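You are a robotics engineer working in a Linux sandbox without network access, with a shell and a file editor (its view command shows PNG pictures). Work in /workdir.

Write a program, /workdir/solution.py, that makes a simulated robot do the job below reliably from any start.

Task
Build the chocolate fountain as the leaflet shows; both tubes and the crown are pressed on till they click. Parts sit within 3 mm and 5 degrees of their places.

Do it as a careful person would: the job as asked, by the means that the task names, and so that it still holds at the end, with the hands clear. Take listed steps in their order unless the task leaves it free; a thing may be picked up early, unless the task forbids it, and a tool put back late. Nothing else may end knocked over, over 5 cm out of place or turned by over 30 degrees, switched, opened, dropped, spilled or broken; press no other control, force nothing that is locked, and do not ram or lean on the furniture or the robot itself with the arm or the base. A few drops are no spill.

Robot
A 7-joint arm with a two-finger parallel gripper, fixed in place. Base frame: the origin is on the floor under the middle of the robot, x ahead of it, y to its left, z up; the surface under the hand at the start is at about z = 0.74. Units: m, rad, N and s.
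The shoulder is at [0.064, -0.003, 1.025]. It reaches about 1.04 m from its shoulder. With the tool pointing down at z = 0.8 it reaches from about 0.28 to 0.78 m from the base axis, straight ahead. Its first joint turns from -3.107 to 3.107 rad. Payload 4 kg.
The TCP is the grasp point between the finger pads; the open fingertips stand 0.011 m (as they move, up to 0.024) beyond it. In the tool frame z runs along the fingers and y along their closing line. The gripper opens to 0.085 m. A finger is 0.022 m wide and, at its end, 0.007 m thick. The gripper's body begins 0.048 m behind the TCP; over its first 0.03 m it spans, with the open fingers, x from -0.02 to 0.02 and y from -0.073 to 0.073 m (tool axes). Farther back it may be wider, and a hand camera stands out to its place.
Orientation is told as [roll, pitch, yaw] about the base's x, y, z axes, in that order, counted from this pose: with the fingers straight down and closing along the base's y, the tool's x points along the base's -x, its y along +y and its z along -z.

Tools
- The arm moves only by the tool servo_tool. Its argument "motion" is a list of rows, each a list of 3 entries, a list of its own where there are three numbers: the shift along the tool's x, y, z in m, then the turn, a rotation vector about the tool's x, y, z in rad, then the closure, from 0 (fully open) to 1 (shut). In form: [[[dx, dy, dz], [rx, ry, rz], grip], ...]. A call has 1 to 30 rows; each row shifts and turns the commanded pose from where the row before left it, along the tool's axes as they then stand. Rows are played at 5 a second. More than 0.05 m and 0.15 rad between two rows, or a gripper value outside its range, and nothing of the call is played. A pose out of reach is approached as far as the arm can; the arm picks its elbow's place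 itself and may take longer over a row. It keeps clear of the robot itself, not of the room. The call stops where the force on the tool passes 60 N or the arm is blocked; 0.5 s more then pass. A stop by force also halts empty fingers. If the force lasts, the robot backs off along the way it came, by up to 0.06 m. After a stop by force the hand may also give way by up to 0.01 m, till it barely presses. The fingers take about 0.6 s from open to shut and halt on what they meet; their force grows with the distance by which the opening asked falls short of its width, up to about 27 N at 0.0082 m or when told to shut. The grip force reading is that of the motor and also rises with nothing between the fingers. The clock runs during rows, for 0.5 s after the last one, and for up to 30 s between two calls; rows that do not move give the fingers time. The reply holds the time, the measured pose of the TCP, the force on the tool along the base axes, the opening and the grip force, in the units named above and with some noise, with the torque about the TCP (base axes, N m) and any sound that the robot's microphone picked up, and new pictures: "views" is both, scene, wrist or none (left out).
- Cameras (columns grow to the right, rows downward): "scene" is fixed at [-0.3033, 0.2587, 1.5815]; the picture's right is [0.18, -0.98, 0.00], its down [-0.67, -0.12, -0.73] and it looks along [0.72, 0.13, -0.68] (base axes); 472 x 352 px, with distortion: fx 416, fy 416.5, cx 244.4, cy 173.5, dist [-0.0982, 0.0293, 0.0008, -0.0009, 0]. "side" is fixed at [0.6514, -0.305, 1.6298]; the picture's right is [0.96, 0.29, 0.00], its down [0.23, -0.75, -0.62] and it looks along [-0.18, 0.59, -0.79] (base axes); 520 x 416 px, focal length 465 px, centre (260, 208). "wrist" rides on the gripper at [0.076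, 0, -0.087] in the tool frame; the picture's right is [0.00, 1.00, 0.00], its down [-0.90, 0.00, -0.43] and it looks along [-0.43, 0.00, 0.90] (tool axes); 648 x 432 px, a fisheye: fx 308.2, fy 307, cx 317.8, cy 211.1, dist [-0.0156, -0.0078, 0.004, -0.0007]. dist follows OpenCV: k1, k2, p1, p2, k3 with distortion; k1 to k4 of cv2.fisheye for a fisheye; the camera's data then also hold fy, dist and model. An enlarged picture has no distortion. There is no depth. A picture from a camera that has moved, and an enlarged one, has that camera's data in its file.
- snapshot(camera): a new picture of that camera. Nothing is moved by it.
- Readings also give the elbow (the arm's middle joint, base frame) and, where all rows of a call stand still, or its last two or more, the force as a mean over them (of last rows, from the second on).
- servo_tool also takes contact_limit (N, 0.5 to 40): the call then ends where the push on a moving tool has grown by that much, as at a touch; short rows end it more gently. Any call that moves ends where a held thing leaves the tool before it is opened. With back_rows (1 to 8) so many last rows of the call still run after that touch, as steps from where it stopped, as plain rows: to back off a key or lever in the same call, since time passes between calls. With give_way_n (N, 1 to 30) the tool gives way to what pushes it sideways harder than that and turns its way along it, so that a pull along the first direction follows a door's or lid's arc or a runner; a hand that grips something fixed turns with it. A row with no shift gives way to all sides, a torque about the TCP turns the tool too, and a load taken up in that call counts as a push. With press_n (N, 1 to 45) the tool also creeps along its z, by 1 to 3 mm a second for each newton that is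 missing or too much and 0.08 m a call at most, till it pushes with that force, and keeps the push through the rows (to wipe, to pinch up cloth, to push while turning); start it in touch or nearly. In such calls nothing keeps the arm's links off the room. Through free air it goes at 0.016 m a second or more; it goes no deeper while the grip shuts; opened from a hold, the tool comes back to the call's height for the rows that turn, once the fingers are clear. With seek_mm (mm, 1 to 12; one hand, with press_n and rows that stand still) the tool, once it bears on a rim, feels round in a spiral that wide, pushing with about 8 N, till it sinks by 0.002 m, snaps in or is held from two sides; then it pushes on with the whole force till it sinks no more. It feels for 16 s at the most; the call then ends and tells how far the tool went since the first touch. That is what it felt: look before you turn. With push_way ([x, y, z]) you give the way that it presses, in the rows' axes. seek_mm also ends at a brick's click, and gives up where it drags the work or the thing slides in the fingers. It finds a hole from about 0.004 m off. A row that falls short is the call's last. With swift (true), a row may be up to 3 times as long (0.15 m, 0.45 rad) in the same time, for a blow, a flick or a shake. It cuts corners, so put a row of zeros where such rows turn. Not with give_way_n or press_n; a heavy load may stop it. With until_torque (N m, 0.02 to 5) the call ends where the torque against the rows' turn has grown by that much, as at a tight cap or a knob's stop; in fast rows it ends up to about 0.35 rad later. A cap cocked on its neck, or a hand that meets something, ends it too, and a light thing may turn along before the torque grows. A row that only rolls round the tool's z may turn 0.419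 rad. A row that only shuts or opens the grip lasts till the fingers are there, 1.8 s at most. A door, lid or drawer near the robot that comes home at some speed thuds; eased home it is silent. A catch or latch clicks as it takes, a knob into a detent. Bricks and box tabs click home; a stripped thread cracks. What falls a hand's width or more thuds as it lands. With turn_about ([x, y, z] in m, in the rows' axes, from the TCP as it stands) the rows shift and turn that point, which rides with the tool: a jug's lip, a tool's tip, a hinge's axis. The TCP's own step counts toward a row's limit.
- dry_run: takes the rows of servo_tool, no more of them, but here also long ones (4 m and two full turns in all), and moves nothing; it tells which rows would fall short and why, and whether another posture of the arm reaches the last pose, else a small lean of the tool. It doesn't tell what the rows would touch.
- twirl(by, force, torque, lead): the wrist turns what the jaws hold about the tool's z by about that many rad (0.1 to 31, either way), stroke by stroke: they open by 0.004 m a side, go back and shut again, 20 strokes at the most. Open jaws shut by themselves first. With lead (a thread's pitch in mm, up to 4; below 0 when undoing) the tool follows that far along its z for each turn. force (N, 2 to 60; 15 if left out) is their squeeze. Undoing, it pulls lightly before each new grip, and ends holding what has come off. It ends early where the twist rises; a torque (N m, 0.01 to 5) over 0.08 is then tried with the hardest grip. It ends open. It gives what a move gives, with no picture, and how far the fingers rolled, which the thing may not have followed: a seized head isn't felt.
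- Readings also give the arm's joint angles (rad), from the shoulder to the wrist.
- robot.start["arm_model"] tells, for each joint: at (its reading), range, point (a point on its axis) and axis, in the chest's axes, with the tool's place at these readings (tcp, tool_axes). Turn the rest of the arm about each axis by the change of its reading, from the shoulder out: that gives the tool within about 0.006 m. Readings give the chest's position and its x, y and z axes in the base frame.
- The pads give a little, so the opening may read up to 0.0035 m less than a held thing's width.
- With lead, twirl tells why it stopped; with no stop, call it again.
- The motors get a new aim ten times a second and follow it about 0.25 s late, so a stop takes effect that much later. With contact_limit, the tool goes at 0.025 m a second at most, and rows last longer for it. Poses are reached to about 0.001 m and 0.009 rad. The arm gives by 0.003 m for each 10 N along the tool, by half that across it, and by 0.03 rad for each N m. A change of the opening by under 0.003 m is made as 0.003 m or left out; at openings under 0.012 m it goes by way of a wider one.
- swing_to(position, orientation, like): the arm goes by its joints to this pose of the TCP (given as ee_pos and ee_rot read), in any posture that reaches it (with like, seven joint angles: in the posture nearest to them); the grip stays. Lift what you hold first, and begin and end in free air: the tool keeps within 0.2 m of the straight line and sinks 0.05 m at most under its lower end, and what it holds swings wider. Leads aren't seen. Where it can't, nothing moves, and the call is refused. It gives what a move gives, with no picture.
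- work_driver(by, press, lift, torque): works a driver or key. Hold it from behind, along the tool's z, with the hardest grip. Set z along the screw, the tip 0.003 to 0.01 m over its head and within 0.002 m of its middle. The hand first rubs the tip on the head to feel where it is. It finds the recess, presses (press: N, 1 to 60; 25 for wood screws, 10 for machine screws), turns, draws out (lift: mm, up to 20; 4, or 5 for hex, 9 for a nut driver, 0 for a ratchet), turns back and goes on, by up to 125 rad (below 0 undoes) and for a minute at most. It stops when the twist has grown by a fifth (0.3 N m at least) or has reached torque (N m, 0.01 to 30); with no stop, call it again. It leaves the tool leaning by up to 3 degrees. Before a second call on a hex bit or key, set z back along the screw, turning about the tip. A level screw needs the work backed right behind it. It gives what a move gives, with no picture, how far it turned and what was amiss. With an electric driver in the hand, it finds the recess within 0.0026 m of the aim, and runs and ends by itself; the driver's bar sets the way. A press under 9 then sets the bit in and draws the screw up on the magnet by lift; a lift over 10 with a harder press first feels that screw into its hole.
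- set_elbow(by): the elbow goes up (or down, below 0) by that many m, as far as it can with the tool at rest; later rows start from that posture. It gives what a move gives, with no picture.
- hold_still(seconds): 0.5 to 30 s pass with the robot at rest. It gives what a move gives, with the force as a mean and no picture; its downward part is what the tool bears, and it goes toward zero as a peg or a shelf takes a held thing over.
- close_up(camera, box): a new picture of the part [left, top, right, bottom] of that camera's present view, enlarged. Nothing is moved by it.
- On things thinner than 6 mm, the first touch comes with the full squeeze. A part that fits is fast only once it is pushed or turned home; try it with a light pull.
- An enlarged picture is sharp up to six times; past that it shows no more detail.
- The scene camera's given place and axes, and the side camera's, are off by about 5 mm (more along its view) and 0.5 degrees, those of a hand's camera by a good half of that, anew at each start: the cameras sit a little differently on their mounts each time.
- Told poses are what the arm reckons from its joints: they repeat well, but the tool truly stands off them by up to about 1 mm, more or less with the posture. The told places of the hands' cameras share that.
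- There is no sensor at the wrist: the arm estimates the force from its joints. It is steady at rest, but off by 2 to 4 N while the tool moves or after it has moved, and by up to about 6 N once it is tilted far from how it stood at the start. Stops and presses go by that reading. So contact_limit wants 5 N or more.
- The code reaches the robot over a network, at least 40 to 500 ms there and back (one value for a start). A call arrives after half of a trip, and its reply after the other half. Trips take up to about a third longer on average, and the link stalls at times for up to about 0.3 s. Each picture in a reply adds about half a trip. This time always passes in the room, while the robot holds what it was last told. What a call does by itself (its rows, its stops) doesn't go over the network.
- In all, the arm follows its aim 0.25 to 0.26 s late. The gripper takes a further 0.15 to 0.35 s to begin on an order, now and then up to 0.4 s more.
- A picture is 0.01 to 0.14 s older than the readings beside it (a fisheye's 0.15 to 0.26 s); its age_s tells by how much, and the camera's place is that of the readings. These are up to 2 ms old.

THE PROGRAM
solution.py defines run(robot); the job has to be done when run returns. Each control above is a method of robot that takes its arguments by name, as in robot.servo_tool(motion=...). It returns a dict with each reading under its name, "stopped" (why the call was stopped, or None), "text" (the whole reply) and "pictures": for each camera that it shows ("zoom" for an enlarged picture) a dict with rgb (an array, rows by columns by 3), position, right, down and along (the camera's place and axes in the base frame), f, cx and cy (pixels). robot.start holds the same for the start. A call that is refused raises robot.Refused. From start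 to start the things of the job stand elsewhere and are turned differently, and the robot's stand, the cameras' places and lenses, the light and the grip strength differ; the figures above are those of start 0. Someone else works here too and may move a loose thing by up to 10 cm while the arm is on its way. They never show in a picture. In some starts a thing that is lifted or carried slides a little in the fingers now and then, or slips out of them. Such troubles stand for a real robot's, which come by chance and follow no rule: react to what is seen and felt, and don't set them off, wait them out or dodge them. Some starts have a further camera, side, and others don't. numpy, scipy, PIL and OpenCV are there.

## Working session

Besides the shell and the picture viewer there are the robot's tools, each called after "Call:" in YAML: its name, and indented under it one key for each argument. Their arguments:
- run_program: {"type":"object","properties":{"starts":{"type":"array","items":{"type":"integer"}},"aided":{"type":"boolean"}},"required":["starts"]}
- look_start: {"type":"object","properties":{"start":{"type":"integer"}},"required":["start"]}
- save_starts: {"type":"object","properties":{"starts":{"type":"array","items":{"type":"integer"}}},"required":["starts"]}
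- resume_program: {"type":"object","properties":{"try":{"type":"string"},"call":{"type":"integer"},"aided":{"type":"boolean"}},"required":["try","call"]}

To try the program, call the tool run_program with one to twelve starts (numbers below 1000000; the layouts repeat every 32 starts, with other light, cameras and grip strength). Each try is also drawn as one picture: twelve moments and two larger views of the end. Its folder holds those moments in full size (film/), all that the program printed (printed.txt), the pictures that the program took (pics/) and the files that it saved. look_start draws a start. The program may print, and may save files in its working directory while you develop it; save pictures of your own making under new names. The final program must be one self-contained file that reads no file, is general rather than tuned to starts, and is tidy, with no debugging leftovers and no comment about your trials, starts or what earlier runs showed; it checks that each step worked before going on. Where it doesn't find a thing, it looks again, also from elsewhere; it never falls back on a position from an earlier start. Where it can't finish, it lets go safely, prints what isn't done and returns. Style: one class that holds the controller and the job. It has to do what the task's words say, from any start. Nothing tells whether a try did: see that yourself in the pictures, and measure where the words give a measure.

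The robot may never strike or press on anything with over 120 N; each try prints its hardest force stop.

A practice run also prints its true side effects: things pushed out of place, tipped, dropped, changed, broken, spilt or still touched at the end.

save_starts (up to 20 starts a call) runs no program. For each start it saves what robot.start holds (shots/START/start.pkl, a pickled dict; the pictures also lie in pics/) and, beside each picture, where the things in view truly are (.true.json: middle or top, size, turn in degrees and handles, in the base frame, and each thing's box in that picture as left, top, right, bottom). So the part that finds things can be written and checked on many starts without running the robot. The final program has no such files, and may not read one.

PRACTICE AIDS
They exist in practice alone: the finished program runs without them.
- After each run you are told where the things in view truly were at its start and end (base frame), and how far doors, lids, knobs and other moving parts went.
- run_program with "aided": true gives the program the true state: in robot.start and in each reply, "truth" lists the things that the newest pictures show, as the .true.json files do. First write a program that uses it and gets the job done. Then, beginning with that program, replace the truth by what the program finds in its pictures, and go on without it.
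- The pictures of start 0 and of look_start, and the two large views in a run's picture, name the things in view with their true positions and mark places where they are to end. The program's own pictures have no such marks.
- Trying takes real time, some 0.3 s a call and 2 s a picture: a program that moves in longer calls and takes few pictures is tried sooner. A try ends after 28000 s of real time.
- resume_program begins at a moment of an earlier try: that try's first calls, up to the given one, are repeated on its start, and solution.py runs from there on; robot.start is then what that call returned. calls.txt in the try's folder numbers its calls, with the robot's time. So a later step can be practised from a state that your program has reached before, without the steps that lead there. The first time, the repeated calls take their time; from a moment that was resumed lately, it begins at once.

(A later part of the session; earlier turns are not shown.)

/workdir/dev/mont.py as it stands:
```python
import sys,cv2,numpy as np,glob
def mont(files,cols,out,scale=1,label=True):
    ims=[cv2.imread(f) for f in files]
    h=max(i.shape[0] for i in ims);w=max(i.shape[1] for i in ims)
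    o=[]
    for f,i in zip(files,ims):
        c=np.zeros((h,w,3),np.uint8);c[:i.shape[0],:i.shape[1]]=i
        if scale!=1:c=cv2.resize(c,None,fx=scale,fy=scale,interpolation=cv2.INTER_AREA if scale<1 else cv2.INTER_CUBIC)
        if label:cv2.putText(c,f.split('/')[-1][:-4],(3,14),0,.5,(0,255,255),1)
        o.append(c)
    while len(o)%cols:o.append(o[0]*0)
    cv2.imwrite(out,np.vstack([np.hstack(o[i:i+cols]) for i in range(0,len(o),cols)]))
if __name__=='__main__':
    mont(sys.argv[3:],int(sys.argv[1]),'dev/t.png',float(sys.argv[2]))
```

```bash
cd /workdir && cat dev/tail.py; grep -n "" runs/035_start275/log.txt | cut -c1-200 | sed -n 1,220p
```

```text
# ---- DEV
import time as _time, traceback as _tb, pickle as _pk
_N={'base':'fountain base','basin':'steel basin','auger':'white auger','crown':'steel crown','leaflet':'fountain leaflet'}
np.set_printoptions(suppress=True,linewidth=200)
_LOG=open('log.txt','w')
def _log(*a):
    print(*a,file=_LOG); _LOG.flush()
class _Proxy:
    def __init__(s,robot): s._r=robot; s.start=robot.start; s.Refused=robot.Refused; s.n=0; s.q=None; s.truth={}
    def __getattr__(s,name):
        f=getattr(s._r,name)
        def call(**k):
            s.n+=1
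            try: r=f(**k)
            except s.Refused as e:
                _log('  #%d %s REFUSED %s'%(s.n,name,e),{a:np.round(b,3).tolist() for a,b in k.items() if a!='motion'},s.q); raise
            s.q=r.get('joint angles',s.q)
            for t in r.get('truth') or []: s.truth[t['name']]=dict(t,n=s.n)
            o={a:b for a,b in k.items() if a not in('motion','position','orientation','like','box','camera')}
            if 'like' in k: o=str(np.round(k['like'],2))+' dq%.2f'%np.abs(np.array(s.q)-k['like']).max()
            if 'motion' in k:
                m=k['motion']; o='%s %dx d%s r%.1f'%(' '.join('%s=%s'%(a[:4],b) for a,b in o.items()),len(m),np.round(np.sum([x[0] for x in m],axis=0)*1e3,1),norm(np.sum([x[1] for x in m],axis=0))/DEG)
            if name not in('close_up','snapshot','hold_still') or r.get('heard'):
                _log('  #%d %.1f %s %s -> p%s f%s gap %.1f gf %.0f %s %s'%(s.n,r['t'],name[:5],o or '',np.round(np.array(r['ee_pos'])*1e3,1).tolist(),r['ft_force'],r['finger_gap']*1e3,r['grip_force'],'STOP '+str(r['stopped'])[11:17] if r['stopped'] else '','HEARD '+str(r['heard']) if r.get('heard') else ''))
            if r.get('heard') or r.get('stopped') and 'changed by as much' not in r['stopped'] or 'seek_mm' in k: _log('     TEXT',' | '.join(l for l in r['text'].split('\n') if not l.startswith(('chest','elbow','joint','ee_','t:','ft_','finger','grip_','truth')))[:500])
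            return r
        return call
def _ang(p):
    return 'tilt %.1f az %.0f yaw %.1f'%(np.degrees(np.arccos(np.clip(p[2,2],-1,1))),np.degrees(np.arctan2(p[1,2],p[0,2])),np.degrees(np.arctan2(p[1,0],p[0,0])))
class Dev(FountainBuilder):
    depth=0; fits=None
    def fit(s,view,part,pose,play,pivot=None):
        f=FountainBuilder.fit(s,view,part,pose,play,pivot)
        if s.fits is not None: s.fits.append((view,part,pose,f))
        return f
    def report(s,name):
        best={}
        for view,part,pose,f in s.fits:
            k=(id(view),part.name if name not in('search',) else '')
            if k not in best or f.score*min(f.count/100,1)>best[k][3].score*min(best[k][3].count/100,1): best[k]=(view,part,pose,f)
        for view,part,pose,f in best.values():
            t=s.robot.truth.get(_N.get(part.name,part.name)); m=middle(part,f.pose)
            e=' ERR %s tilt %s yaw %s (#%d)'%(np.round((m-t['centre'])*1e3,1),t['tilt'],t['yaw'],t['n']) if t else ''
            _log('    fit[%s] %s %s score %.2f n %d at %s moved %s %s%s'%(name,'zoom' if view.lens is None else 'wide',part.name,f.score,f.count,np.round(m*1e3,1),np.round((m-middle(part,pose))*1e3,1),_ang(f.pose),e))
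            if view.lens is None and name not in('search','calibrate'):
                im=view.rgb[:,:,::-1].astype(np.uint8).copy()
                for u in project(view,s.shown.get(id(f),np.zeros((0,3)))):
                    if np.abs(u).max()<5000: cv2.circle(im,tuple(int(a*8) for a in u),9,(0,255,0),-1,cv2.LINE_AA,3)
                cv2.putText(im,'%d %s %.2f'%(s.robot.n,name,f.score),(4,28),0,1,(0,255,255),2)
                cv2.imwrite('ov_%03d_%s.jpg'%(s.robot.n,part.name.replace(' ','_')),im)
        s.fits=[]
_fit0=Dev.fit
def _fit1(s,view,part,pose,play,pivot=None):
    f=_fit0(s,view,part,pose,play,pivot)
    if view.lens is None and f.score>0.1: s.shown[id(f)]=s.visible(view,s.tool,part,f.pose)[0]
    return f
Dev.fit=_fit1; Dev.shown={}
def _wrap(name,fits):
    f=getattr(FountainBuilder,name)
    def g(s,*a,**k):
        _log('%s%s %s'%('>'*(s.depth+1),name,' '.join(x.name for x in a if hasattr(x,'name'))))
        s.depth+=1; g0=s.grip; keep=s.fits; t0=_time.process_time()
        if fits: s.fits=[]
        try:
            r=f(s,*a,**k)
            if name=='plan_take' and r is not None:
                h=inv(r[0]); _log('    plan lean %.0f gap %.0f cpu %.1f'%(np.degrees(np.arctan2(np.hypot(h[0,2],h[1,2])*np.sign(h[2,0]),-h[2,2])),r[1]*1e3,_time.process_time()-t0))
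            if name=='calibrate': _log('    mount',np.round(s.mount[:3,3]*1e3,1),np.round(rotvec(s.mount)/DEG,2))
            if name=='check_grip' and s.held: _log('    grip change',np.round((s.grip-g0)[:3,3]*1e3,1),np.round(rotvec(s.grip@inv(g0))/DEG,1))
            if name=='find_pin': _log('    pin yaw',np.degrees(s.pin_yaw))
            return r
        except Exception as e:
            if not getattr(e,'seen',0): _log('    EXC in',name,repr(e)); e.seen=1
            raise
        finally:
            s.depth-=1
            if fits: s.report(name); s.fits=keep
    setattr(Dev,name,g)
for _n in 'first_survey survey add take seat press_home let_go plan_take look_past_load draw_back put_down move_closer pass_gate withdraw find press_on secure'.split():
    if hasattr(FountainBuilder,_n): _wrap(_n,False)
def _confirm(s,part,fits):
    keep=s.fits; s.fits=None
    out=list(FountainBuilder.confirm(s,part,fits)); t=s.robot.truth.get(_N.get(part.name,part.name)); s.fits=keep
    _log('    confirm first',' | '.join('%.2f %s %s'%(merit(f),np.round(middle(part,f.pose)*1e3),_ang(f.pose)) for f in fits[:3]))
    _log('    confirm then ',' | '.join('%.2f %s %s'%(m,np.round(middle(part,p)*1e3),_ang(p)) for m,p in out),'TRUE',t and (t['centre'],t['tilt'],t['yaw']))
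    return out
Dev.confirm=_confirm
_wrap('search_fallen',False)
for _n in 'search calibrate find_pin measure locate check_grip is_seated'.split():
    if hasattr(FountainBuilder,_n): _wrap(_n,True)
def _ff(s):
    f=FountainBuilder.fit_fountain(s); t=s.robot.truth.get('fountain base')
    _log('    fountain', f and 'score %.2f n %d at %s moved %s ERR %s'%(f.score,f.count,np.round(f.pose[:3,3]*1e3,1),np.round((f.pose-s.places['base'])[:3,3]*1e3,1),t and np.round((f.pose[:2,3]-t['centre'][:2])*1e3,1)))
    return f
Dev.fit_fountain=_ff
def run(robot):
    b=Dev(_Proxy(robot)); t0=_time.process_time()
    try: b.build()
    except Exception:
        _log(_tb.format_exc()); print(_tb.format_exc()[-300:])
    _log('END t %.0f calls %d cpu %.0f'%(b.reply['t'],b.robot.n,_time.process_time()-t0))
1:>withdraw 
2:  #1 1.7 servo  5x d[  0.2   0.  -81.8] r0.0 -> p[365.2, 346.1, 1100.5] f[-0.1, 1.0, 0.5] gap 85.1 gf 0  
3:>calibrate 
4:>>find base
5:>>>survey 
6:  #2 4.2 servo  4x d[0. 0. 0.] r0.0 -> p[365.2, 346.3, 1100.1] f[-0.2, 0.9, 0.6] gap 0.0 gf 24  
7:  #3 8.4 swing [ 0.84  0.31 -0.    1.3   0.    1.34  1.15] dq0.01 -> p[391.1, 374.3, 1110.8] f[-0.5, 0.7, 1.9] gap 0.0 gf 24  
8:  #4 12.6 swing [ 0.85  0.25  0.    1.36 -0.    1.14  0.  ] dq0.06 -> p[413.9, 400.4, 1132.0] f[-2.5, 1.2, 0.7] gap 0.0 gf 24  
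9:>>>>search 
10:    fit[search] wide crown score 0.74 n 174 at [462.  305.2 752.3] moved [-0.1 -1.8  0.3] tilt 0.0 az 0 yaw 0.0 ERR [-1.   0.2  0.3] tilt 0 yaw 135.0 (#16)
11:    fit[search] zoom base score 0.72 n 303 at [557.  450.5 791.2] moved [ 3.3 -2.1  2.2] tilt 0.0 az 0 yaw 0.0 ERR [ 0.  -1.5  2.2] tilt 0 yaw 29.0 (#16)
12:    fit[search] zoom auger stand score 0.17 n 64 at [746.7 151.  751.3] moved [-2.  19.4 -0.7] tilt 0.0 az 0 yaw 24.6
13:    fit[search] zoom auger stand score 0.91 n 64 at [227.5 641.2 752.5] moved [-8.2  8.6  0.5] tilt 0.0 az 0 yaw 39.0
14:    fit[search] zoom basin score 0.83 n 416 at [382.4 566.3 755.8] moved [-2.9 -1.5  1.8] tilt 0.0 az 0 yaw 0.0 ERR [-0.6 -0.7  1.8] tilt 0 yaw -53.0 (#16)
15:    fit[search] zoom long tube score 0.67 n 244 at [664.5 245.9 762. ] moved [-3.2  0.3  1.7] tilt 85.6 az -167 yaw -166.6 ERR [-0.5 -2.1  2. ] tilt 86 yaw 13.0 (#16)
16:    fit[search] zoom small tier score 0.69 n 186 at [527.6 226.9 755.3] moved [-1.7 -1.7  1.3] tilt 0.0 az 0 yaw 0.0 ERR [-0.4 -1.1  1.3] tilt 0 yaw 136.0 (#16)
17:    fit[search] zoom large tier score 0.65 n 202 at [747.9 369.  759.1] moved [-2.2 -0.4  2.1] tilt 0.0 az 0 yaw 0.0 ERR [-0.1 -1.   2.1] tilt 0 yaw -38.0 (#16)
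18:    fit[search] zoom stepped tube score 0.62 n 234 at [747.5 139.  760.7] moved [-1.2 -1.6  0.4] tilt 96.6 az 9 yaw -170.9 ERR [ 0.5 -3.   0.7] tilt 97 yaw 9.0 (#16)
19:    fit[search] zoom crown score 0.86 n 174 at [462.  304.2 753.6] moved [-0.1 -2.8  1.6] tilt 0.0 az 0 yaw 0.0 ERR [-1.  -0.8  1.6] tilt 0 yaw 135.0 (#16)
20:    fit[search] zoom medium tier score 0.69 n 198 at [887.1 267.5 757.4] moved [13.8 -4.3  1.9] tilt 0.0 az 0 yaw 0.0 ERR [ 0.1 -1.5  1.4] tilt 0 yaw 100.0 (#16)
21:  #17 30.7 swing [0.74 0.75 0.   0.91 0.   1.35 1.5 ] dq0.04 -> p[536.4, 431.8, 1000.4] f[-1.2, 0.9, 1.6] gap 0.0 gf 25  
22:  #20 34.7 swing [0.74 0.84 0.   1.04 0.   1.12 2.  ] dq0.05 -> p[546.4, 441.6, 900.8] f[-0.4, -0.8, 0.7] gap 0.0 gf 25  
23:  #23 43.1 swing [ 0.74  0.84  0.    1.04  0.    1.12 -0.  ] dq0.02 -> p[546.7, 441.4, 901.8] f[-1.4, -0.4, 1.2] gap 0.0 gf 24  
24:  #26 51.6 swing [ 0.74  0.84  0.    1.04  0.    1.12 -2.  ] dq0.02 -> p[546.6, 441.1, 901.7] f[-1.3, 1.1, 0.3] gap 0.0 gf 24  
25:  #29 55.9 swing [ 0.74  0.75  0.    0.91  0.    1.35 -1.5 ] dq0.02 -> p[536.6, 431.4, 1000.1] f[-0.3, -0.9, 0.0] gap 0.0 gf 24  
26:    mount [ 2.1 -0.6  2.5] [-0.1  -0.13 -0.13]
27:    fit[calibrate] zoom base score 0.71 n 294 at [555.9 449.4 791.4] moved [-1.1 -1.1  2.4] tilt 0.0 az 0 yaw 0.0 ERR [-1.1 -2.6  2.4] tilt 0 yaw 29.0 (#31)
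28:    fit[calibrate] zoom base score 0.62 n 270 at [556.2 448.2 791.3] moved [-0.8 -2.3  2.3] tilt 0.0 az 0 yaw 0.0 ERR [-0.8 -3.8  2.3] tilt 0 yaw 29.0 (#31)
29:    fit[calibrate] zoom base score 0.80 n 203 at [557.5 451.2 791.5] moved [0.5 0.7 2.5] tilt 0.0 az 0 yaw 0.0 ERR [ 0.5 -0.8  2.5] tilt 0 yaw 29.0 (#31)
30:    fit[calibrate] zoom base score 0.67 n 277 at [559.8 449.3 791.7] moved [ 2.8 -1.2  2.7] tilt 0.0 az 0 yaw 0.0 ERR [ 2.8 -2.7  2.7] tilt 0 yaw 29.0 (#31)
31:    fit[calibrate] zoom base score 0.73 n 295 at [559.4 449.6 791.4] moved [ 2.4 -1.   2.4] tilt 0.0 az 0 yaw 0.0 ERR [ 2.4 -2.4  2.4] tilt 0 yaw 29.0 (#31)
32:>add basin
33:>>locate basin
34:>>>find base basin
35:  #32 62.8 swing [ 1.05  0.37  0.    1.45 -0.    0.94  0.  ] dq0.02 -> p[344.4, 498.5, 1052.2] f[-0.3, 0.6, 0.0] gap 0.0 gf 25  
36:>>>search 
37:    fit[search] wide leaflet score 0.85 n 57 at [470.8 837.2 872.4] moved [11.  13.2 -0.1] tilt 0.0 az 0 yaw 39.4 ERR [ 1.8  1.2 -0.6] tilt 0 yaw -51.0 (#34)
38:>>>find base basin
39:    fit[locate] wide auger stand score 0.86 n 64 at [228.8 639.7 751.9] moved [ 1.3 -1.4 -0.1] tilt 0.0 az 0 yaw 39.0 ERR [-0.2 -1.3 -0.1] tilt 0 yaw -51.0 (#34)
40:    fit[locate] wide basin score 0.70 n 383 at [383.2 565.5 753.8] moved [ 0.8 -0.7 -0.2] tilt 0.0 az 0 yaw 0.0 ERR [ 0.2 -1.5 -0.2] tilt 0 yaw -53.0 (#34)
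41:    fit[locate] wide long tube score 0.68 n 244 at [665.  246.2 760. ] moved [ 0.5  0.4 -0.2] tilt 85.6 az -166 yaw -166.2 ERR [ 0.  -1.8  0. ] tilt 86 yaw 13.0 (#34)
42:    fit[locate] wide large tier score 0.64 n 195 at [748.4 369.4 756.8] moved [ 0.4  0.4 -0.2] tilt 0.0 az 0 yaw 0.0 ERR [ 0.4 -0.6 -0.2] tilt 0 yaw -38.0 (#34)
43:    fit[locate] wide stepped tube score 0.47 n 236 at [746.4 140.2 760.1] moved [-1.1  1.1 -0.2] tilt 96.6 az 11 yaw -169.4 ERR [-0.6 -1.8  0.1] tilt 97 yaw 9.0 (#34)
44:    fit[locate] wide medium tier score 0.59 n 190 at [887.1 268.3 755.4] moved [-0.   0.8 -0.1] tilt 0.0 az 0 yaw 0.0 ERR [ 0.1 -0.7 -0.6] tilt 0 yaw 100.0 (#34)
45:    fit[locate] wide small tier score 0.63 n 174 at [528.6 227.1 754. ] moved [ 1.   0.2 -0. ] tilt 0.0 az 0 yaw 0.0 ERR [ 0.6 -0.9 -0. ] tilt 0 yaw 136.0 (#34)
46:    fit[locate] wide crown score 0.58 n 139 at [463.4 304.  752.1] moved [ 1.3 -0.2  0.1] tilt 0.0 az 0 yaw 0.0 ERR [ 0.4 -1.   0.1] tilt 0 yaw 135.0 (#34)
47:>>plan_take basin
48:    plan lean 5 gap 43 cpu 0.1
49:>>take basin
50:  #35 67.1 swing [ 1.05  0.89  0.    1.08  0.    1.08 -0.01] dq0.02 -> p[378.7, 558.1, 860.3] f[-0.1, 0.2, 0.9] gap 0.0 gf 25  
51:  #37 70.4 servo  4x d[0. 0. 0.] r0.0 -> p[378.7, 558.0, 860.6] f[0.0, 0.3, 0.9] gap 43.7 gf 0  
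52:>>>measure basin
53:    fit[measure] zoom basin score 0.80 n 351 at [383.7 564.7 754.5] moved [ 0.5 -0.8  0.5] tilt 0.0 az 0 yaw 0.0 ERR [ 0.7 -2.3  0.5] tilt 0 yaw -53.0 (#38)
54:  #39 73.6 servo cont=8 10x d[-0.4  0.9 49.3] r0.0 -> p[381.3, 560.9, 811.8] f[0.7, 0.0, 0.6] gap 43.7 gf 0  
55:>>>measure basin
56:    fit[measure] zoom basin score 0.76 n 321 at [384.  564.8 754.5] moved [0.2 0.1 0.5] tilt 0.0 az 0 yaw 0.0 ERR [ 1.  -2.2  0.5] tilt 0 yaw -53.0 (#40)
57:  #41 76.5 servo cont=8 8x d[ 0.2  0.2 39.9] r0.0 -> p[383.7, 564.4, 771.6] f[-1.0, -0.1, 1.6] gap 43.7 gf 0  
58:  #42 77.4 servo  1x d[-0.3  0.  -0. ] r0.0 -> p[383.8, 564.3, 771.9] f[-0.9, 0.0, 1.7] gap 43.7 gf 0  
59:  #43 78.4 servo  1x d[-0.3 -0.1  0.2] r0.0 -> p[382.5, 563.6, 771.7] f[-0.6, -0.2, 1.0] gap 43.7 gf 0  
60:  #44 79.4 servo  1x d[0.6 0.5 0.1] r0.0 -> p[384.3, 564.3, 771.7] f[-1.3, 0.1, 0.8] gap 43.7 gf 0  
61:  #45 80.3 servo  1x d[-0.5 -0.4  0. ] r0.0 -> p[383.6, 564.1, 771.8] f[-0.8, -0.2, 0.4] gap 43.7 gf 0  
62:>>>measure basin
63:    fit[measure] zoom basin score 0.73 n 269 at [384.  564.7 754.4] moved [ 0.1 -0.1  0.4] tilt 0.0 az 0 yaw 0.0 ERR [ 1.  -2.3  0.4] tilt 0 yaw -53.0 (#46)
64:  #47 82.9 servo  4x d[0. 0. 0.] r0.0 -> p[383.6, 564.1, 771.7] f[-0.4, 0.4, 0.1] gap 26.9 gf 33  
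65:  #48 85.0 servo  7x d[  5.2   0.  -59.8] r0.0 -> p[383.2, 563.3, 831.5] f[-0.2, 0.7, -2.4] gap 26.9 gf 33  
66:>>>check_grip 
67:    grip change [ 0.2  1.1 -0.1] [-0.1 -0.7 -0. ]
68:    fit[check_grip] zoom basin score 0.76 n 268 at [384.7 563.6 814.3] moved [ 1.1 -0.2  0.1] tilt 0.7 az 71 yaw -0.0 ERR [ 0.7 -1.4  1.3] tilt 0 yaw -52.0 (#49)
69:>>seat basin
70:>>>find base
71:>>>look_past_load 
72:  #50 87.0 swing [ 1.04  0.82 -0.02  1.08  0.03  1.04 -0.02] dq0.01 -> p[395.9, 579.0, 910.6] f[-1.4, 0.1, -1.8] gap 26.9 gf 33  
73:  #51 89.2 swing [ 0.58  0.72  0.    1.26 -0.01  1.06  0.12] dq0.02 -> p[556.4, 329.3, 909.4] f[-0.8, 0.5, -1.6] gap 26.9 gf 33  
74:    fountain score 0.71 n 136 at [557.9 450.  740.1] moved [-0.2  0.3  0.1] ERR [ 0.9 -2. ]
75:>>>check_grip 
76:    grip change [0. 0. 0.] [ 0.  0. -0.]
77:    fit[check_grip] zoom basin score 0.71 n 268 at [558.  329.8 892. ] moved [0.2 0.1 0.2] tilt 0.2 az -45 yaw -20.0 ERR [ 1.  -1.2  1. ] tilt 1 yaw -72.0 (#54)
78:  #55 93.5 swing [ 0.74  0.91  0.    0.88  0.01  1.25 -0.04] dq0.00 -> p[556.1, 450.1, 908.9] f[-0.2, 0.1, -3.0] gap 26.9 gf 33  
79:>>>check_grip 
80:    grip change [ 0.2  0.4 -0. ] [-0.1 -0.  -0. ]
81:    fit[check_grip] zoom basin score 0.73 n 266 at [558.1 449.9 891.8] moved [ 0.4 -0.1  0.1] tilt 0.2 az -35 yaw -19.9 ERR [ 1.1 -1.1  0.8] tilt 1 yaw -72.0 (#57)
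82:  #58 96.3 servo  1x d[-0.2 -0.3  0. ] r0.1 -> p[556.1, 450.0, 909.1] f[-0.3, 0.1, -3.1] gap 26.9 gf 33  
83:>>>pass_gate basin
84:  #59 99.2 servo cont=7 11x d[-5.2 -0.  50.7] r0.0 -> p[555.9, 449.6, 857.5] f[0.0, 0.6, -0.3] gap 26.9 gf 33  
85:>>>>check_grip 
86:    grip change [-0.1 -0.5 -0.1] [ 0.1 -0.   0. ]
87:    fit[check_grip] zoom basin score 0.73 n 270 at [557.5 449.7 840.5] moved [-0.4  0.3  0.1] tilt 0.2 az -25 yaw -19.9 ERR [ 0.5 -1.3  0.5] tilt 1 yaw -72.0 (#60)
88:  #61 100.6 servo  1x d[ 0.4  0.  -0.3] r0.0 -> p[555.9, 449.8, 858.5] f[0.0, 0.7, -0.2] gap 26.9 gf 33  
89:  #62 101.5 servo  1x d[0.2 0.2 0.4] r0.0 -> p[555.9, 449.8, 858.5] f[0.0, 0.7, -0.2] gap 26.9 gf 33  
90:  #63 102.5 servo  1x d[0.2 0.2 0.4] r0.0 -> p[557.0, 449.5, 857.6] f[0.0, 0.8, -0.9] gap 26.9 gf 33  
91:  #64 103.4 servo  1x d[-0.2 -0.5 -0.3] r0.0 -> p[555.8, 450.0, 857.9] f[0.2, 0.1, -0.9] gap 26.9 gf 33  
92:  #65 104.4 servo  1x d[ 0.2  0.3 -0. ] r0.0 -> p[555.9, 450.0, 857.8] f[0.2, 0.0, -0.9] gap 26.9 gf 33  
93:  #66 105.9 servo cont=7 4x d[-1.1 -0.  10.8] r0.0 -> p[556.2, 449.9, 846.9] f[-0.3, -0.1, -1.0] gap 26.9 gf 33  
94:  #67 108.2 servo cont=7 9x d[-2.6 -0.  25.8] r0.0 -> p[556.4, 450.2, 833.8] f[-0.6, -1.3, 1.2] gap 26.9 gf 32 STOP row 8: 
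95:>>>let_go 
96:  #69 111.4 servo  4x d[0. 0. 0.] r0.0 -> p[556.4, 450.2, 833.8] f[-0.7, -1.1, 1.4] gap 43.0 gf 0  
97:  #70 114.1 servo  10x d[ -0.  -0. -90.] r0.0 -> p[549.2, 444.4, 923.3] f[-0.7, 0.0, -0.4] gap 43.0 gf 0  
98:>>is_seated basin
99:    fit[is_seated] zoom basin score 0.78 n 342 at [558.1 450.3 816.2] moved [0.2 0.4 0.2] tilt 0.4 az 38 yaw -20.0 ERR [ 0.1 -1.7  0.2] tilt 0 yaw -72.0 (#71)
100:>locate crown
101:>>find base crown
102:  #72 116.7 swing [ 0.69  0.45 -0.    1.39  0.01  1.05 -0.02] dq0.02 -> p[492.9, 357.0, 1016.5] f[0.0, 0.7, -0.3] gap 43.0 gf 0  
103:  #73 118.9 swing [ 0.64  0.04  0.    1.88 -0.    0.84  0.  ] dq0.04 -> p[401.6, 256.4, 1051.8] f[0.3, 0.5, 1.3] gap 43.0 gf 0  
104:>>search 
105:    fit[search] wide leaflet score 0.88 n 39 at [472.  837.8 872.7] moved [13.3 12.3  0.2] tilt 0.0 az 0 yaw 39.3 ERR [ 3.   1.8 -0.3] tilt 0 yaw -51.0 (#71)
106:>>find base crown
107:    fit[locate] wide auger stand score 0.76 n 64 at [228.6 640.  752.2] moved [-0.2  0.2  0.2] tilt 0.0 az 0 yaw 38.7 ERR [-0.4 -1.   0.2] tilt 0 yaw -51.0 (#71)
108:    fit[locate] wide long tube score 0.70 n 245 at [664.7 246.7 759.9] moved [ 0.1  0.8 -0.3] tilt 85.6 az -167 yaw -166.6 ERR [-0.3 -1.3 -0.1] tilt 86 yaw 13.0 (#75)
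109:    fit[locate] wide large tier score 0.53 n 61 at [747.6 368.9 757. ] moved [-0.3 -0.1  0. ] tilt 0.0 az 0 yaw 0.0 ERR [-0.4 -1.1  0. ] tilt 0 yaw -38.0 (#75)
110:    fit[locate] wide stepped tube score 0.55 n 230 at [747.3 140.9 759.8] moved [-0.1  1.8 -0.5] tilt 96.6 az 9 yaw -171.2 ERR [ 0.3 -1.1 -0.2] tilt 97 yaw 9.0 (#75)
111:    fit[locate] wide medium tier score 0.55 n 40 at [885.1 270.2 755.1] moved [-1.9  2.7 -0.4] tilt 0.0 az 0 yaw 0.0 ERR [-1.9  1.2 -0.9] tilt 0 yaw 100.0 (#75)
112:    fit[locate] wide small tier score 0.75 n 188 at [528.6 227.5 753.9] moved [ 0.   0.5 -0.1] tilt 0.0 az 0 yaw 0.0 ERR [ 0.6 -0.5 -0.1] tilt 0 yaw 136.0 (#75)
113:    fit[locate] wide crown score 0.80 n 181 at [462.8 304.6 752.3] moved [-0.6  0.6  0.3] tilt 0.0 az 0 yaw 0.0 ERR [-0.2 -0.4  0.3] tilt 0 yaw 135.0 (#75)
114:>plan_take crown
115:    plan lean 0 gap 68 cpu 0.0
116:>take crown
117:  #76 122.7 swing [ 0.63  0.34 -0.02  1.72 -0.    0.89  0.03] dq0.02 -> p[441.4, 286.0, 968.9] f[-0.6, -0.7, 1.1] gap 43.0 gf 0  
118:  #77 124.4 swing [0.65 0.64 0.   1.57 0.   0.93 0.05] dq0.03 -> p[462.9, 304.6, 864.8] f[-0.7, 0.4, 0.1] gap 43.0 gf 0  
119:  #79 127.6 servo  4x d[0. 0. 0.] r0.0 -> p[462.7, 305.1, 864.4] f[0.4, -0.1, 0.0] gap 67.9 gf 0  
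120:>>measure crown
121:    fit[measure] zoom crown score 0.75 n 184 at [463.7 303.7 752.7] moved [ 0.9 -1.   0.7] tilt 0.0 az 0 yaw 0.0 ERR [ 0.7 -1.3  0.7] tilt 0 yaw 135.0 (#80)
122:  #81 130.9 servo cont=8 10x d[ 0.   1.3 49.6] r0.0 -> p[463.3, 304.0, 814.6] f[0.0, -0.3, 1.5] gap 67.9 gf 0  
123:>>measure crown
124:    fit[measure] zoom crown score 0.76 n 192 at [463.7 303.4 752.6] moved [ 0.  -0.2  0.6] tilt 0.0 az 0 yaw 0.0 ERR [ 0.7 -1.6  0.6] tilt 0 yaw 135.0 (#82)
125:  #83 133.8 servo cont=8 9x d[-0.1  0.2 40.1] r0.0 -> p[463.8, 304.0, 774.6] f[-0.9, 0.0, 2.0] gap 67.9 gf 0  
126:  #84 134.7 servo  1x d[-0.3  0.3 -0.3] r0.0 -> p[463.7, 303.9, 774.5] f[-0.8, 0.0, 2.0] gap 67.9 gf 0  
127:  #85 135.7 servo  1x d[-0.2  0.2 -0.4] r0.0 -> p[463.5, 303.0, 774.6] f[-0.4, 0.6, 1.3] gap 67.9 gf 0  
128:  #86 136.6 servo  1x d[ 0.3 -0.2 -0.3] r0.0 -> p[463.4, 303.1, 775.6] f[-0.3, 0.9, 0.7] gap 67.9 gf 0  
129:  #87 137.6 servo  1x d[ 0.3 -0.1  0.4] r0.0 -> p[463.5, 304.0, 774.7] f[-0.4, 0.9, 0.9] gap 67.9 gf 0  
130:  #88 138.6 servo  1x d[-0.2  0.4 -0.3] r0.0 -> p[463.8, 302.9, 775.6] f[-0.7, 1.0, 0.0] gap 67.9 gf 0  
131:>>measure crown
132:    fit[measure] zoom crown score 0.71 n 197 at [463.9 303.6 752.6] moved [0.2 0.2 0.6] tilt 0.0 az 0 yaw 0.0 ERR [ 0.9 -1.4  0.6] tilt 0 yaw 135.0 (#89)
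133:  #90 140.9 servo  4x d[0. 0. 0.] r0.0 -> p[463.5, 303.2, 775.6] f[-1.1, 0.7, 0.6] gap 51.4 gf 32  
134:  #91 143.1 servo  7x d[  0.  -0. -60.] r0.0 -> p[463.2, 303.4, 835.8] f[-0.7, 0.1, -1.2] gap 51.4 gf 33  
135:>>check_grip 
136:    grip change [0.3 1.6 0.2] [-0.2  0.  -0. ]
137:    fit[check_grip] zoom crown score 0.69 n 188 at [464.8 302.7 812.6] moved [-0.1 -2.2 -0.4] tilt 0.2 az 139 yaw 0.0 ERR [ 0.8 -1.3  0.6] tilt 0 yaw 135.0 (#92)
138:  #93 145.3 servo  4x d[ 0. -0.  0.] r14.3 -> p[463.5, 304.0, 835.1] f[-1.0, 0.1, 0.9] gap 51.4 gf 33  
139:  #94 147.6 servo  6x d[0. 0. 0.] r0.0 -> p[463.6, 303.9, 835.3] f[-0.8, 0.0, 0.4] gap 63.3 gf 0  
140:  #95 150.1 servo  4x d[0. 0. 0.] r0.0 -> p[463.6, 303.9, 835.3] f[-0.7, -0.1, 0.4] gap 0.0 gf 26  
141:    LANDED ([0.519, 0.329, 0.752], 0)
142:   flip the crown slipped out of the fingers
143:>draw_back 
144:  #98 153.9 servo  4x d[0. 0. 0.] r0.0 -> p[463.6, 303.9, 835.3] f[-0.7, -0.1, 0.3] gap 67.9 gf 0  
145:  #99 156.4 servo  9x d[ -0.  -0. -90.] r0.0 -> p[446.9, 288.7, 922.6] f[-0.7, -0.3, 0.2] gap 67.9 gf 0  
146:>locate crown
147:>>find base crown
148:>>>survey 
149:  #100 158.6 servo  4x d[0. 0. 0.] r0.0 -> p[446.9, 288.8, 922.3] f[-0.7, -0.4, 0.1] gap 0.0 gf 24  
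150:  #101 160.8 swing [ 0.64 -0.02 -0.    1.68 -0.    1.1   0.  ] dq0.06 -> p[395.3, 252.2, 1131.9] f[-1.2, 0.4, -0.8] gap 0.0 gf 23  
151:>>>>search 
152:    fit[search] wide crown score 0.78 n 175 at [518.8 328.4 752.2] moved [-1.1  1.2  0.2] tilt 0.0 az 0 yaw 0.0 ERR [-0.2 -0.6  0.2] tilt 0 yaw 140.0 (#104)
153:    fit[search] zoom crown score 0.86 n 174 at [518.6 327.1 751.9] moved [-1.3 -0.1 -0.1] tilt 0.0 az 0 yaw 0.0 ERR [-0.4 -1.9 -0.1] tilt 0 yaw 140.0 (#104)
154:  #105 165.1 swing [ 0.62  0.17  0.    1.73 -0.    0.86  0.  ] dq0.04 -> p[455.9, 281.2, 1051.5] f[-0.8, 0.3, 1.5] gap 0.0 gf 23  
155:>>search 
156:    fit[search] wide leaflet score 0.74 n 47 at [471.  837.8 872.9] moved [ 3.2 26.3  0.4] tilt 0.0 az 0 yaw 39.3 ERR [ 2.   1.8 -0.1] tilt 0 yaw -51.0 (#71)
157:>>find base crown
158:    fit[locate] wide auger stand score 0.79 n 64 at [228.5 640.2 752. ] moved [-0.3  0.5  0. ] tilt 0.0 az 0 yaw 39.0 ERR [-0.5 -0.8  0. ] tilt 0 yaw -51.0 (#100)
159:    fit[locate] wide long tube score 0.66 n 245 at [664.7 246.5 759.9] moved [-0.  -0.2 -0.3] tilt 85.6 az -167 yaw -166.6 ERR [-0.3 -1.5 -0.1] tilt 86 yaw 13.0 (#107)
160:    fit[locate] wide large tier score 0.58 n 191 at [747.8 369.  757.2] moved [-0.1  0.   0.2] tilt 0.0 az 0 yaw 0.0 ERR [-0.2 -1.   0.2] tilt 0 yaw -38.0 (#107)
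161:    fit[locate] wide stepped tube score 0.55 n 232 at [746.8 140.8 759.9] moved [-0.5 -0.1 -0.4] tilt 96.6 az 9 yaw -171.4 ERR [-0.2 -1.2 -0.1] tilt 97 yaw 9.0 (#107)
162:    fit[locate] wide medium tier score 0.52 n 160 at [886.7 269.  755.1] moved [-0.4  1.5 -0.4] tilt 0.0 az 0 yaw 0.0 ERR [-0.3  0.  -0.9] tilt 0 yaw 100.0 (#107)
163:    fit[locate] wide small tier score 0.72 n 188 at [528.3 227.3 753.9] moved [-0.3 -0.3 -0.1] tilt 0.0 az 0 yaw 0.0 ERR [ 0.3 -0.7 -0.1] tilt 0 yaw 136.0 (#107)
164:    fit[locate] wide crown score 0.80 n 180 at [518.7 327.6 752.3] moved [0.1 0.5 0.3] tilt 0.0 az 0 yaw 0.0 ERR [-0.3 -1.4  0.3] tilt 0 yaw 140.0 (#107)
165:>plan_take crown
166:    plan lean 0 gap 68 cpu 0.0
167:>take crown
168:  #108 169.6 swing [0.62 0.76 0.   1.33 0.   1.05 0.25] dq0.02 -> p[519.2, 327.3, 864.5] f[0.7, 0.8, 1.5] gap 0.0 gf 23  
169:  #110 173.2 servo  4x d[0. 0. 0.] r0.0 -> p[519.1, 327.2, 865.1] f[0.8, 0.7, 1.5] gap 67.9 gf 0  
170:>>measure crown
171:    fit[measure] zoom crown score 0.79 n 182 at [519.4 326.8 752.3] moved [ 0.7 -0.8  0.3] tilt 0.0 az 0 yaw 0.0 ERR [ 0.4 -2.2  0.3] tilt 0 yaw 140.0 (#111)
172:  #112 176.6 servo cont=8 11x d[-0.2  1.1 50. ] r0.0 -> p[519.6, 326.5, 815.0] f[-0.8, -0.1, 1.1] gap 67.9 gf 0  
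173:>>measure crown
174:    fit[measure] zoom crown score 0.65 n 193 at [519.4 326.9 752.6] moved [-0.   0.1  0.6] tilt 0.0 az 0 yaw 0.0 ERR [ 0.4 -2.1  0.6] tilt 0 yaw 140.0 (#113)
175:  #114 179.3 servo cont=8 8x d[ 0.  -0.1 39.7] r0.0 -> p[519.6, 326.8, 775.0] f[-1.0, -0.8, 1.4] gap 67.9 gf 0  
176:>>measure crown
177:    fit[measure] zoom crown score 0.25 n 197 at [519.7 326.8 752.2] moved [ 0.3 -0.1  0.2] tilt 0.0 az 0 yaw 0.0 ERR [ 0.7 -2.2  0.2] tilt 0 yaw 140.0 (#115)
178:  #116 181.8 servo  4x d[0. 0. 0.] r0.0 -> p[519.6, 326.9, 775.6] f[-0.9, -1.0, 1.3] gap 51.4 gf 33  
179:  #117 184.0 servo  7x d[  0.   0. -60.] r0.0 -> p[519.7, 327.4, 835.4] f[-1.8, -0.2, -0.8] gap 51.4 gf 32  
180:>>check_grip 
181:    grip change [-0.3  1.4 -0.4] [ 0.1  0.  -0. ]
182:    fit[check_grip] zoom crown score 0.67 n 189 at [520.6 326.1 812.5] moved [ 0.3 -1.9  0.4] tilt 0.1 az -63 yaw 0.0 ERR [ 0.6 -1.9  0.5] tilt 0 yaw 140.0 (#118)
183:  #119 186.3 servo  4x d[0. 0. 0.] r14.3 -> p[519.2, 326.8, 835.7] f[-0.3, 1.0, 0.3] gap 51.4 gf 32  
184:  #120 188.7 servo  6x d[0. 0. 0.] r0.0 -> p[519.3, 326.7, 835.8] f[-0.4, 0.9, 0.4] gap 63.7 gf 0  
185:  #121 190.9 servo  4x d[0. 0. 0.] r0.0 -> p[519.3, 326.7, 835.8] f[-0.4, 0.9, 0.5] gap 0.0 gf 26  
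186:    LANDED ([0.525, 0.337, 0.752], 0)
187:   flip the crown slipped out of the fingers
188:>draw_back 
189:  #124 194.8 servo  4x d[0. 0. 0.] r0.0 -> p[519.3, 326.7, 835.8] f[-0.4, 0.9, 0.5] gap 67.9 gf 0  
190:  #125 197.3 servo  9x d[ -0.  -0. -90.] r0.0 -> p[504.8, 310.0, 922.4] f[-1.4, -0.3, 0.9] gap 67.9 gf 0  
191:>locate crown
192:>>find base crown
193:>>>survey 
194:  #126 199.9 servo  4x d[0. 0. 0.] r0.0 -> p[504.9, 309.9, 922.3] f[-1.3, 0.0, 0.9] gap 0.0 gf 27  
195:  #127 201.8 swing [ 0.62  0.12  0.    1.53 -0.    1.11  0.  ] dq0.05 -> p[449.9, 276.4, 1132.4] f[-1.2, 0.6, 0.1] gap 0.0 gf 26  
196:>>>>search 
197:    fit[search] wide crown score 0.78 n 179 at [525.1 336.  752.3] moved [-2.2  1.5  0.3] tilt 0.0 az 0 yaw 0.0 ERR [ 0.1 -1.   0.3] tilt 0 yaw 139.0 (#130)
198:    fit[search] zoom crown score 0.89 n 180 at [524.8 334.7 752.3] moved [-2.6  0.2  0.3] tilt 0.0 az 0 yaw 0.0 ERR [-0.2 -2.3  0.3] tilt 0 yaw 139.0 (#130)
199:  #131 206.1 swing [ 0.62  0.19  0.    1.7  -0.    0.87  0.  ] dq0.00 -> p[462.1, 288.7, 1051.6] f[-0.5, 0.0, 0.7] gap 0.0 gf 27  
200:>>search 
201:    fit[search] wide leaflet score 0.72 n 48 at [472.  836.8 872.8] moved [ 8.1 22.3  0.3] tilt 0.0 az 0 yaw 39.3 ERR [ 3.   0.8 -0.2] tilt 0 yaw -51.0 (#71)
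202:>>find base crown
203:    fit[locate] wide auger stand score 0.79 n 64 at [228.9 640.2 752.1] moved [0.1 0.4 0.1] tilt 0.0 az 0 yaw 39.1 ERR [-0.1 -0.8  0.1] tilt 0 yaw -51.0 (#124)
204:    fit[locate] wide long tube score 0.64 n 245 at [665.1 246.4 759.9] moved [ 0.4 -0.1 -0.3] tilt 85.6 az -167 yaw -166.6 ERR [ 0.1 -1.6 -0.1] tilt 86 yaw 13.0 (#133)
205:    fit[locate] wide large tier score 0.58 n 202 at [748.2 369.  757.1] moved [0.4 0.  0.1] tilt 0.0 az 0 yaw 0.0 ERR [ 0.2 -1.   0.1] tilt 0 yaw -38.0 (#133)
206:    fit[locate] wide stepped tube score 0.54 n 233 at [747.4 140.7 759.9] moved [ 0.7 -0.1 -0.4] tilt 96.6 az 9 yaw -171.3 ERR [ 0.4 -1.3 -0.1] tilt 97 yaw 9.0 (#133)
207:    fit[locate] wide medium tier score 0.57 n 189 at [886.8 268.4 755.2] moved [-0.3  0.9 -0.3] tilt 0.0 az 0 yaw 0.0 ERR [-0.2 -0.6 -0.8] tilt 0 yaw 100.0 (#133)
208:    fit[locate] wide small tier score 0.72 n 188 at [528.7 227.1 754. ] moved [ 0.4 -0.2  0. ] tilt 0.0 az 0 yaw 0.0 ERR [ 0.7 -0.9  0. ] tilt 0 yaw 136.0 (#133)
209:    fit[locate] wide crown score 0.80 n 181 at [525.4 335.6 752.3] moved [0.6 0.9 0.3] tilt 0.0 az 0 yaw 0.0 ERR [ 0.4 -1.4  0.3] tilt 0 yaw 139.0 (#133)
210:>plan_take crown
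211:    plan lean 0 gap 68 cpu 0.1
212:>take crown
213:  #134 210.8 swing [0.62 0.78 0.   1.28 0.   1.08 0.6 ] dq0.02 -> p[525.3, 335.4, 864.6] f[0.3, 0.8, 0.9] gap 0.0 gf 27  
214:  #136 214.6 servo  4x d[0. 0. 0.] r0.0 -> p[525.3, 335.4, 865.0] f[0.3, 0.7, 0.6] gap 68.3 gf 0  
215:>>measure crown
216:    fit[measure] zoom crown score 0.77 n 123 at [525.7 334.6 752.3] moved [ 0.3 -1.   0.3] tilt 0.0 az 0 yaw 0.0 ERR [ 0.7 -2.4  0.3] tilt 0 yaw 139.0 (#137)
217:  #138 217.8 servo cont=8 10x d[-0.8  0.6 49.9] r0.0 -> p[525.8, 334.4, 814.8] f[-0.5, -0.5, -0.3] gap 68.3 gf 0  
218:>>measure crown
219:    fit[measure] zoom crown score 0.85 n 57 at [525.8 334.5 752.4] moved [ 0.1 -0.2  0.4] tilt 0.0 az 0 yaw 0.0 ERR [ 0.8 -2.5  0.4] tilt 0 yaw 139.0 (#139)
220:  #140 220.6 servo cont=8 8x d[-0.1  0.1 39.9] r0.0 -> p[526.0, 334.5, 774.2] f[-0.5, -0.1, 0.8] gap 68.3 gf 0  
```

```bash
cd /workdir && python dev/mont.py 3 0.6 runs/035_start275/ov_113_crown.jpg runs/035_start275/ov_115_crown.jpg runs/035_start275/ov_137_crown.jpg runs/035_start275/ov_139_crown.jpg runs/035_start275/ov_141_crown.jpg runs/035_start275/ov_161_crown.jpg; grep -n "EXC\|fit\[measure\] zoom crown\|LANDED" runs/035_start300/log.txt | cut -c1-200
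```

```text
122:    fit[measure] zoom crown score 0.78 n 187 at [460.4 219.4 752.5] moved [-0.7 -0.9  0.5] tilt 0.0 az 0 yaw 0.0 ERR [2.4 0.4 0.5] tilt 0 yaw -42.0 (#81)
125:    fit[measure] zoom crown score 0.75 n 193 at [460.1 219.2 752.8] moved [-0.3 -0.2  0.8] tilt 0.0 az 0 yaw 0.0 ERR [2.1 0.2 0.8] tilt 0 yaw -42.0 (#83)
129:    fit[measure] zoom crown score 0.72 n 198 at [460.3 219.5 752.4] moved [0.2 0.3 0.4] tilt 0.0 az 0 yaw 0.0 ERR [2.3 0.5 0.4] tilt 0 yaw -42.0 (#86)
138:    LANDED ([0.475, 0.245, 0.752], 0)
169:    fit[measure] zoom crown score 0.79 n 185 at [477.1 245.6 752.5] moved [-0.2 -0.6  0.5] tilt 0.0 az 0 yaw 0.0 ERR [2.1 0.6 0.5] tilt 0 yaw -51.0 (#109)
172:    fit[measure] zoom crown score 0.74 n 193 at [476.9 245.8 752.6] moved [-0.2  0.2  0.6] tilt 0.0 az 0 yaw 0.0 ERR [1.9 0.8 0.6] tilt 0 yaw -51.0 (#111)
179:    fit[measure] zoom crown score 0.74 n 198 at [477.  245.6 752.8] moved [ 0.1 -0.2  0.8] tilt 0.0 az 0 yaw 0.0 ERR [2.  0.6 0.8] tilt 0 yaw -51.0 (#117)
188:    LANDED ([0.495, 0.262, 0.752], 0)
218:    fit[measure] zoom crown score 0.73 n 180 at [497.1 261.9 752.6] moved [-0.3 -1.3  0.6] tilt 0.0 az 0 yaw 0.0 ERR [ 2.1 -0.1  0.6] tilt 0 yaw -48.0 (#139)
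221:    fit[measure] zoom crown score 0.72 n 186 at [497.1 262.  752.6] moved [0.  0.1 0.6] tilt 0.0 az 0 yaw 0.0 ERR [ 2.1 -0.   0.6] tilt 0 yaw -48.0 (#141)
229:    fit[measure] zoom crown score 0.68 n 196 at [497.4 262.4 752.6] moved [0.3 0.4 0.6] tilt 0.0 az 0 yaw 0.0 ERR [2.4 0.4 0.6] tilt 0 yaw -48.0 (#148)
238:    LANDED ([0.471, 0.252, 0.752], 0)
269:    fit[measure] zoom crown score 0.77 n 186 at [472.8 252.5 752.3] moved [-0.2 -0.9  0.3] tilt 0.0 az 0 yaw 0.0 ERR [1.8 0.5 0.3] tilt 0 yaw -47.0 (#171)
272:    fit[measure] zoom crown score 0.76 n 193 at [472.7 252.9 752.4] moved [-0.2  0.5  0.4] tilt 0.0 az 0 yaw 0.0 ERR [1.7 0.9 0.4] tilt 0 yaw -47.0 (#173)
276:    fit[measure] zoom crown score 0.74 n 199 at [472.9 252.6 751.7] moved [ 0.2 -0.4 -0.3] tilt 0.0 az 0 yaw 0.0 ERR [ 1.9  0.6 -0.3] tilt 0 yaw -47.0 (#176)
285:    LANDED ([0.476, 0.263, 0.752], 0)
316:    fit[measure] zoom crown score 0.76 n 184 at [477.9 262.9 752.8] moved [-0.2 -0.5  0.8] tilt 0.0 az 0 yaw 0.0 ERR [ 1.9 -0.1  0.8] tilt 0 yaw -52.0 (#199)
319:    fit[measure] zoom crown score 0.74 n 194 at [477.5 262.8 752.5] moved [-0.4 -0.1  0.5] tilt 0.0 az 0 yaw 0.0 ERR [ 1.5 -0.2  0.5] tilt 0 yaw -52.0 (#201)
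325:    fit[measure] zoom crown score 0.70 n 198 at [477.9 262.9 752.6] moved [0.4 0.1 0.6] tilt 0.0 az 0 yaw 0.0 ERR [ 1.9 -0.1  0.6] tilt 0 yaw -52.0 (#206)
334:    LANDED ([0.469, 0.296, 0.752], 0)
364:    fit[measure] zoom crown score 0.81 n 122 at [471.2 296.2 752.4] moved [ 0.1 -1.2  0.4] tilt 0.0 az 0 yaw 0.0 ERR [2.2 0.2 0.4] tilt 0 yaw -70.0 (#228)
367:    fit[measure] zoom crown score 0.75 n 89 at [471.1 296.1 752.3] moved [-0.1 -0.1  0.3] tilt 0.0 az 0 yaw 0.0 ERR [2.1 0.1 0.3] tilt 0 yaw -70.0 (#230)
370:    EXC in measure RuntimeError('the crown is no longer where it was')
371:    fit[measure] zoom crown score 0.00 n 0 at [471.1 296.1 752. ] moved [0. 0. 0.] tilt 0.0 az 0 yaw 0.0 ERR [2.1 0.1 0. ] tilt 0 yaw -70.0 (#232)
402:    fit[measure] zoom crown score 0.83 n 122 at [471.2 296.2 752.7] moved [ 0.2 -1.1  0.7] tilt 0.0 az 0 yaw 0.0 ERR [2.2 0.2 0.7] tilt 0 yaw -70.0 (#247)
405:    fit[measure] zoom crown score 0.73 n 91 at [471.5 296.2 752.3] moved [ 0.3 -0.   0.3] tilt 0.0 az 0 yaw 0.0 ERR [2.5 0.2 0.3] tilt 0 yaw -70.0 (#249)
409:    EXC in measure RuntimeError('the crown is no longer where it was')
410:    fit[measure] zoom crown score 0.00 n 0 at [471.5 296.2 752. ] moved [0. 0. 0.] tilt 0.0 az 0 yaw 0.0 ERR [2.5 0.2 0. ] tilt 0 yaw -70.0 (#252)
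441:    fit[measure] zoom crown score 0.82 n 122 at [471.1 296.1 752.6] moved [-0.2 -1.2  0.6] tilt 0.0 az 0 yaw 0.0 ERR [2.1 0.1 0.6] tilt 0 yaw -70.0 (#267)
444:    fit[measure] zoom crown score 0.73 n 91 at [471.4 295.8 752.1] moved [ 0.3 -0.4  0.1] tilt 0.0 az 0 yaw 0.0 ERR [ 2.4 -0.2  0.1] tilt 0 yaw -70.0 (#269)
448:    EXC in measure RuntimeError('the crown is no longer where it was')
449:    fit[measure] zoom crown score 0.00 n 0 at [471.4 295.8 752. ] moved [0. 0. 0.] tilt 0.0 az 0 yaw 0.0 ERR [ 2.4 -0.2  0. ] tilt 0 yaw -70.0 (#272)
480:    fit[measure] zoom crown score 0.83 n 122 at [471.2 296.1 752.4] moved [-0.2 -1.1  0.4] tilt 0.0 az 0 yaw 0.0 ERR [2.2 0.1 0.4] tilt 0 yaw -70.0 (#287)
483:    fit[measure] zoom crown score 0.75 n 88 at [471.1 295.9 752.1] moved [-0.1 -0.2  0.1] tilt 0.0 az 0 yaw 0.0 ERR [ 2.1 -0.1  0.1] tilt 0 yaw -70.0 (#289)
491:    EXC in measure RuntimeError('the crown is no longer where it was')
492:    fit[measure] zoom crown score 0.00 n 0 at [471.1 295.9 752. ] moved [0. 0. 0.] tilt 0.0 az 0 yaw 0.0 ERR [ 2.1 -0.1  0. ] tilt 0 yaw -70.0 (#296)
523:    fit[measure] zoom crown score 0.83 n 117 at [471.2 296.1 752.5] moved [ 0.  -1.6  0.5] tilt 0.0 az 0 yaw 0.0 ERR [2.2 0.1 0.5] tilt 0 yaw -70.0 (#311)
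526:    fit[measure] zoom crown score 0.74 n 81 at [471.  296.2 751.8] moved [-0.2  0.2 -0.2] tilt 0.0 az 0 yaw 0.0 ERR [ 2.   0.2 -0.2] tilt 0 yaw -70.0 (#313)
530:    EXC in measure RuntimeError('the crown is no longer where it was')
531:    fit[measure] zoom crown score 0.00 n 0 at [471.  296.2 752. ] moved [0. 0. 0.] tilt 0.0 az 0 yaw 0.0 ERR [2.  0.2 0. ] tilt 0 yaw -70.0 (#316)
986:    fit[measure] zoom crown score 0.77 n 200 at [471.  295.8 752.3] moved [-0.3 -1.8  0.3] tilt 0.0 az 0 yaw 0.0 ERR [ 2.  -0.2  0.3] tilt 0 yaw -70.0 (#594)
989:    fit[measure] zoom crown score 0.75 n 202 at [470.5 296.3 752.7] moved [-0.5  0.4  0.7] tilt 0.0 az 0 yaw 0.0 ERR [1.5 0.3 0.7] tilt 0 yaw -70.0 (#596)
996:    fit[measure] zoom crown score 0.71 n 217 at [470.7 296.2 752.5] moved [ 0.2 -0.   0.5] tilt 0.0 az 0 yaw 0.0 ERR [1.7 0.2 0.5] tilt 0 yaw -70.0 (#602)
```

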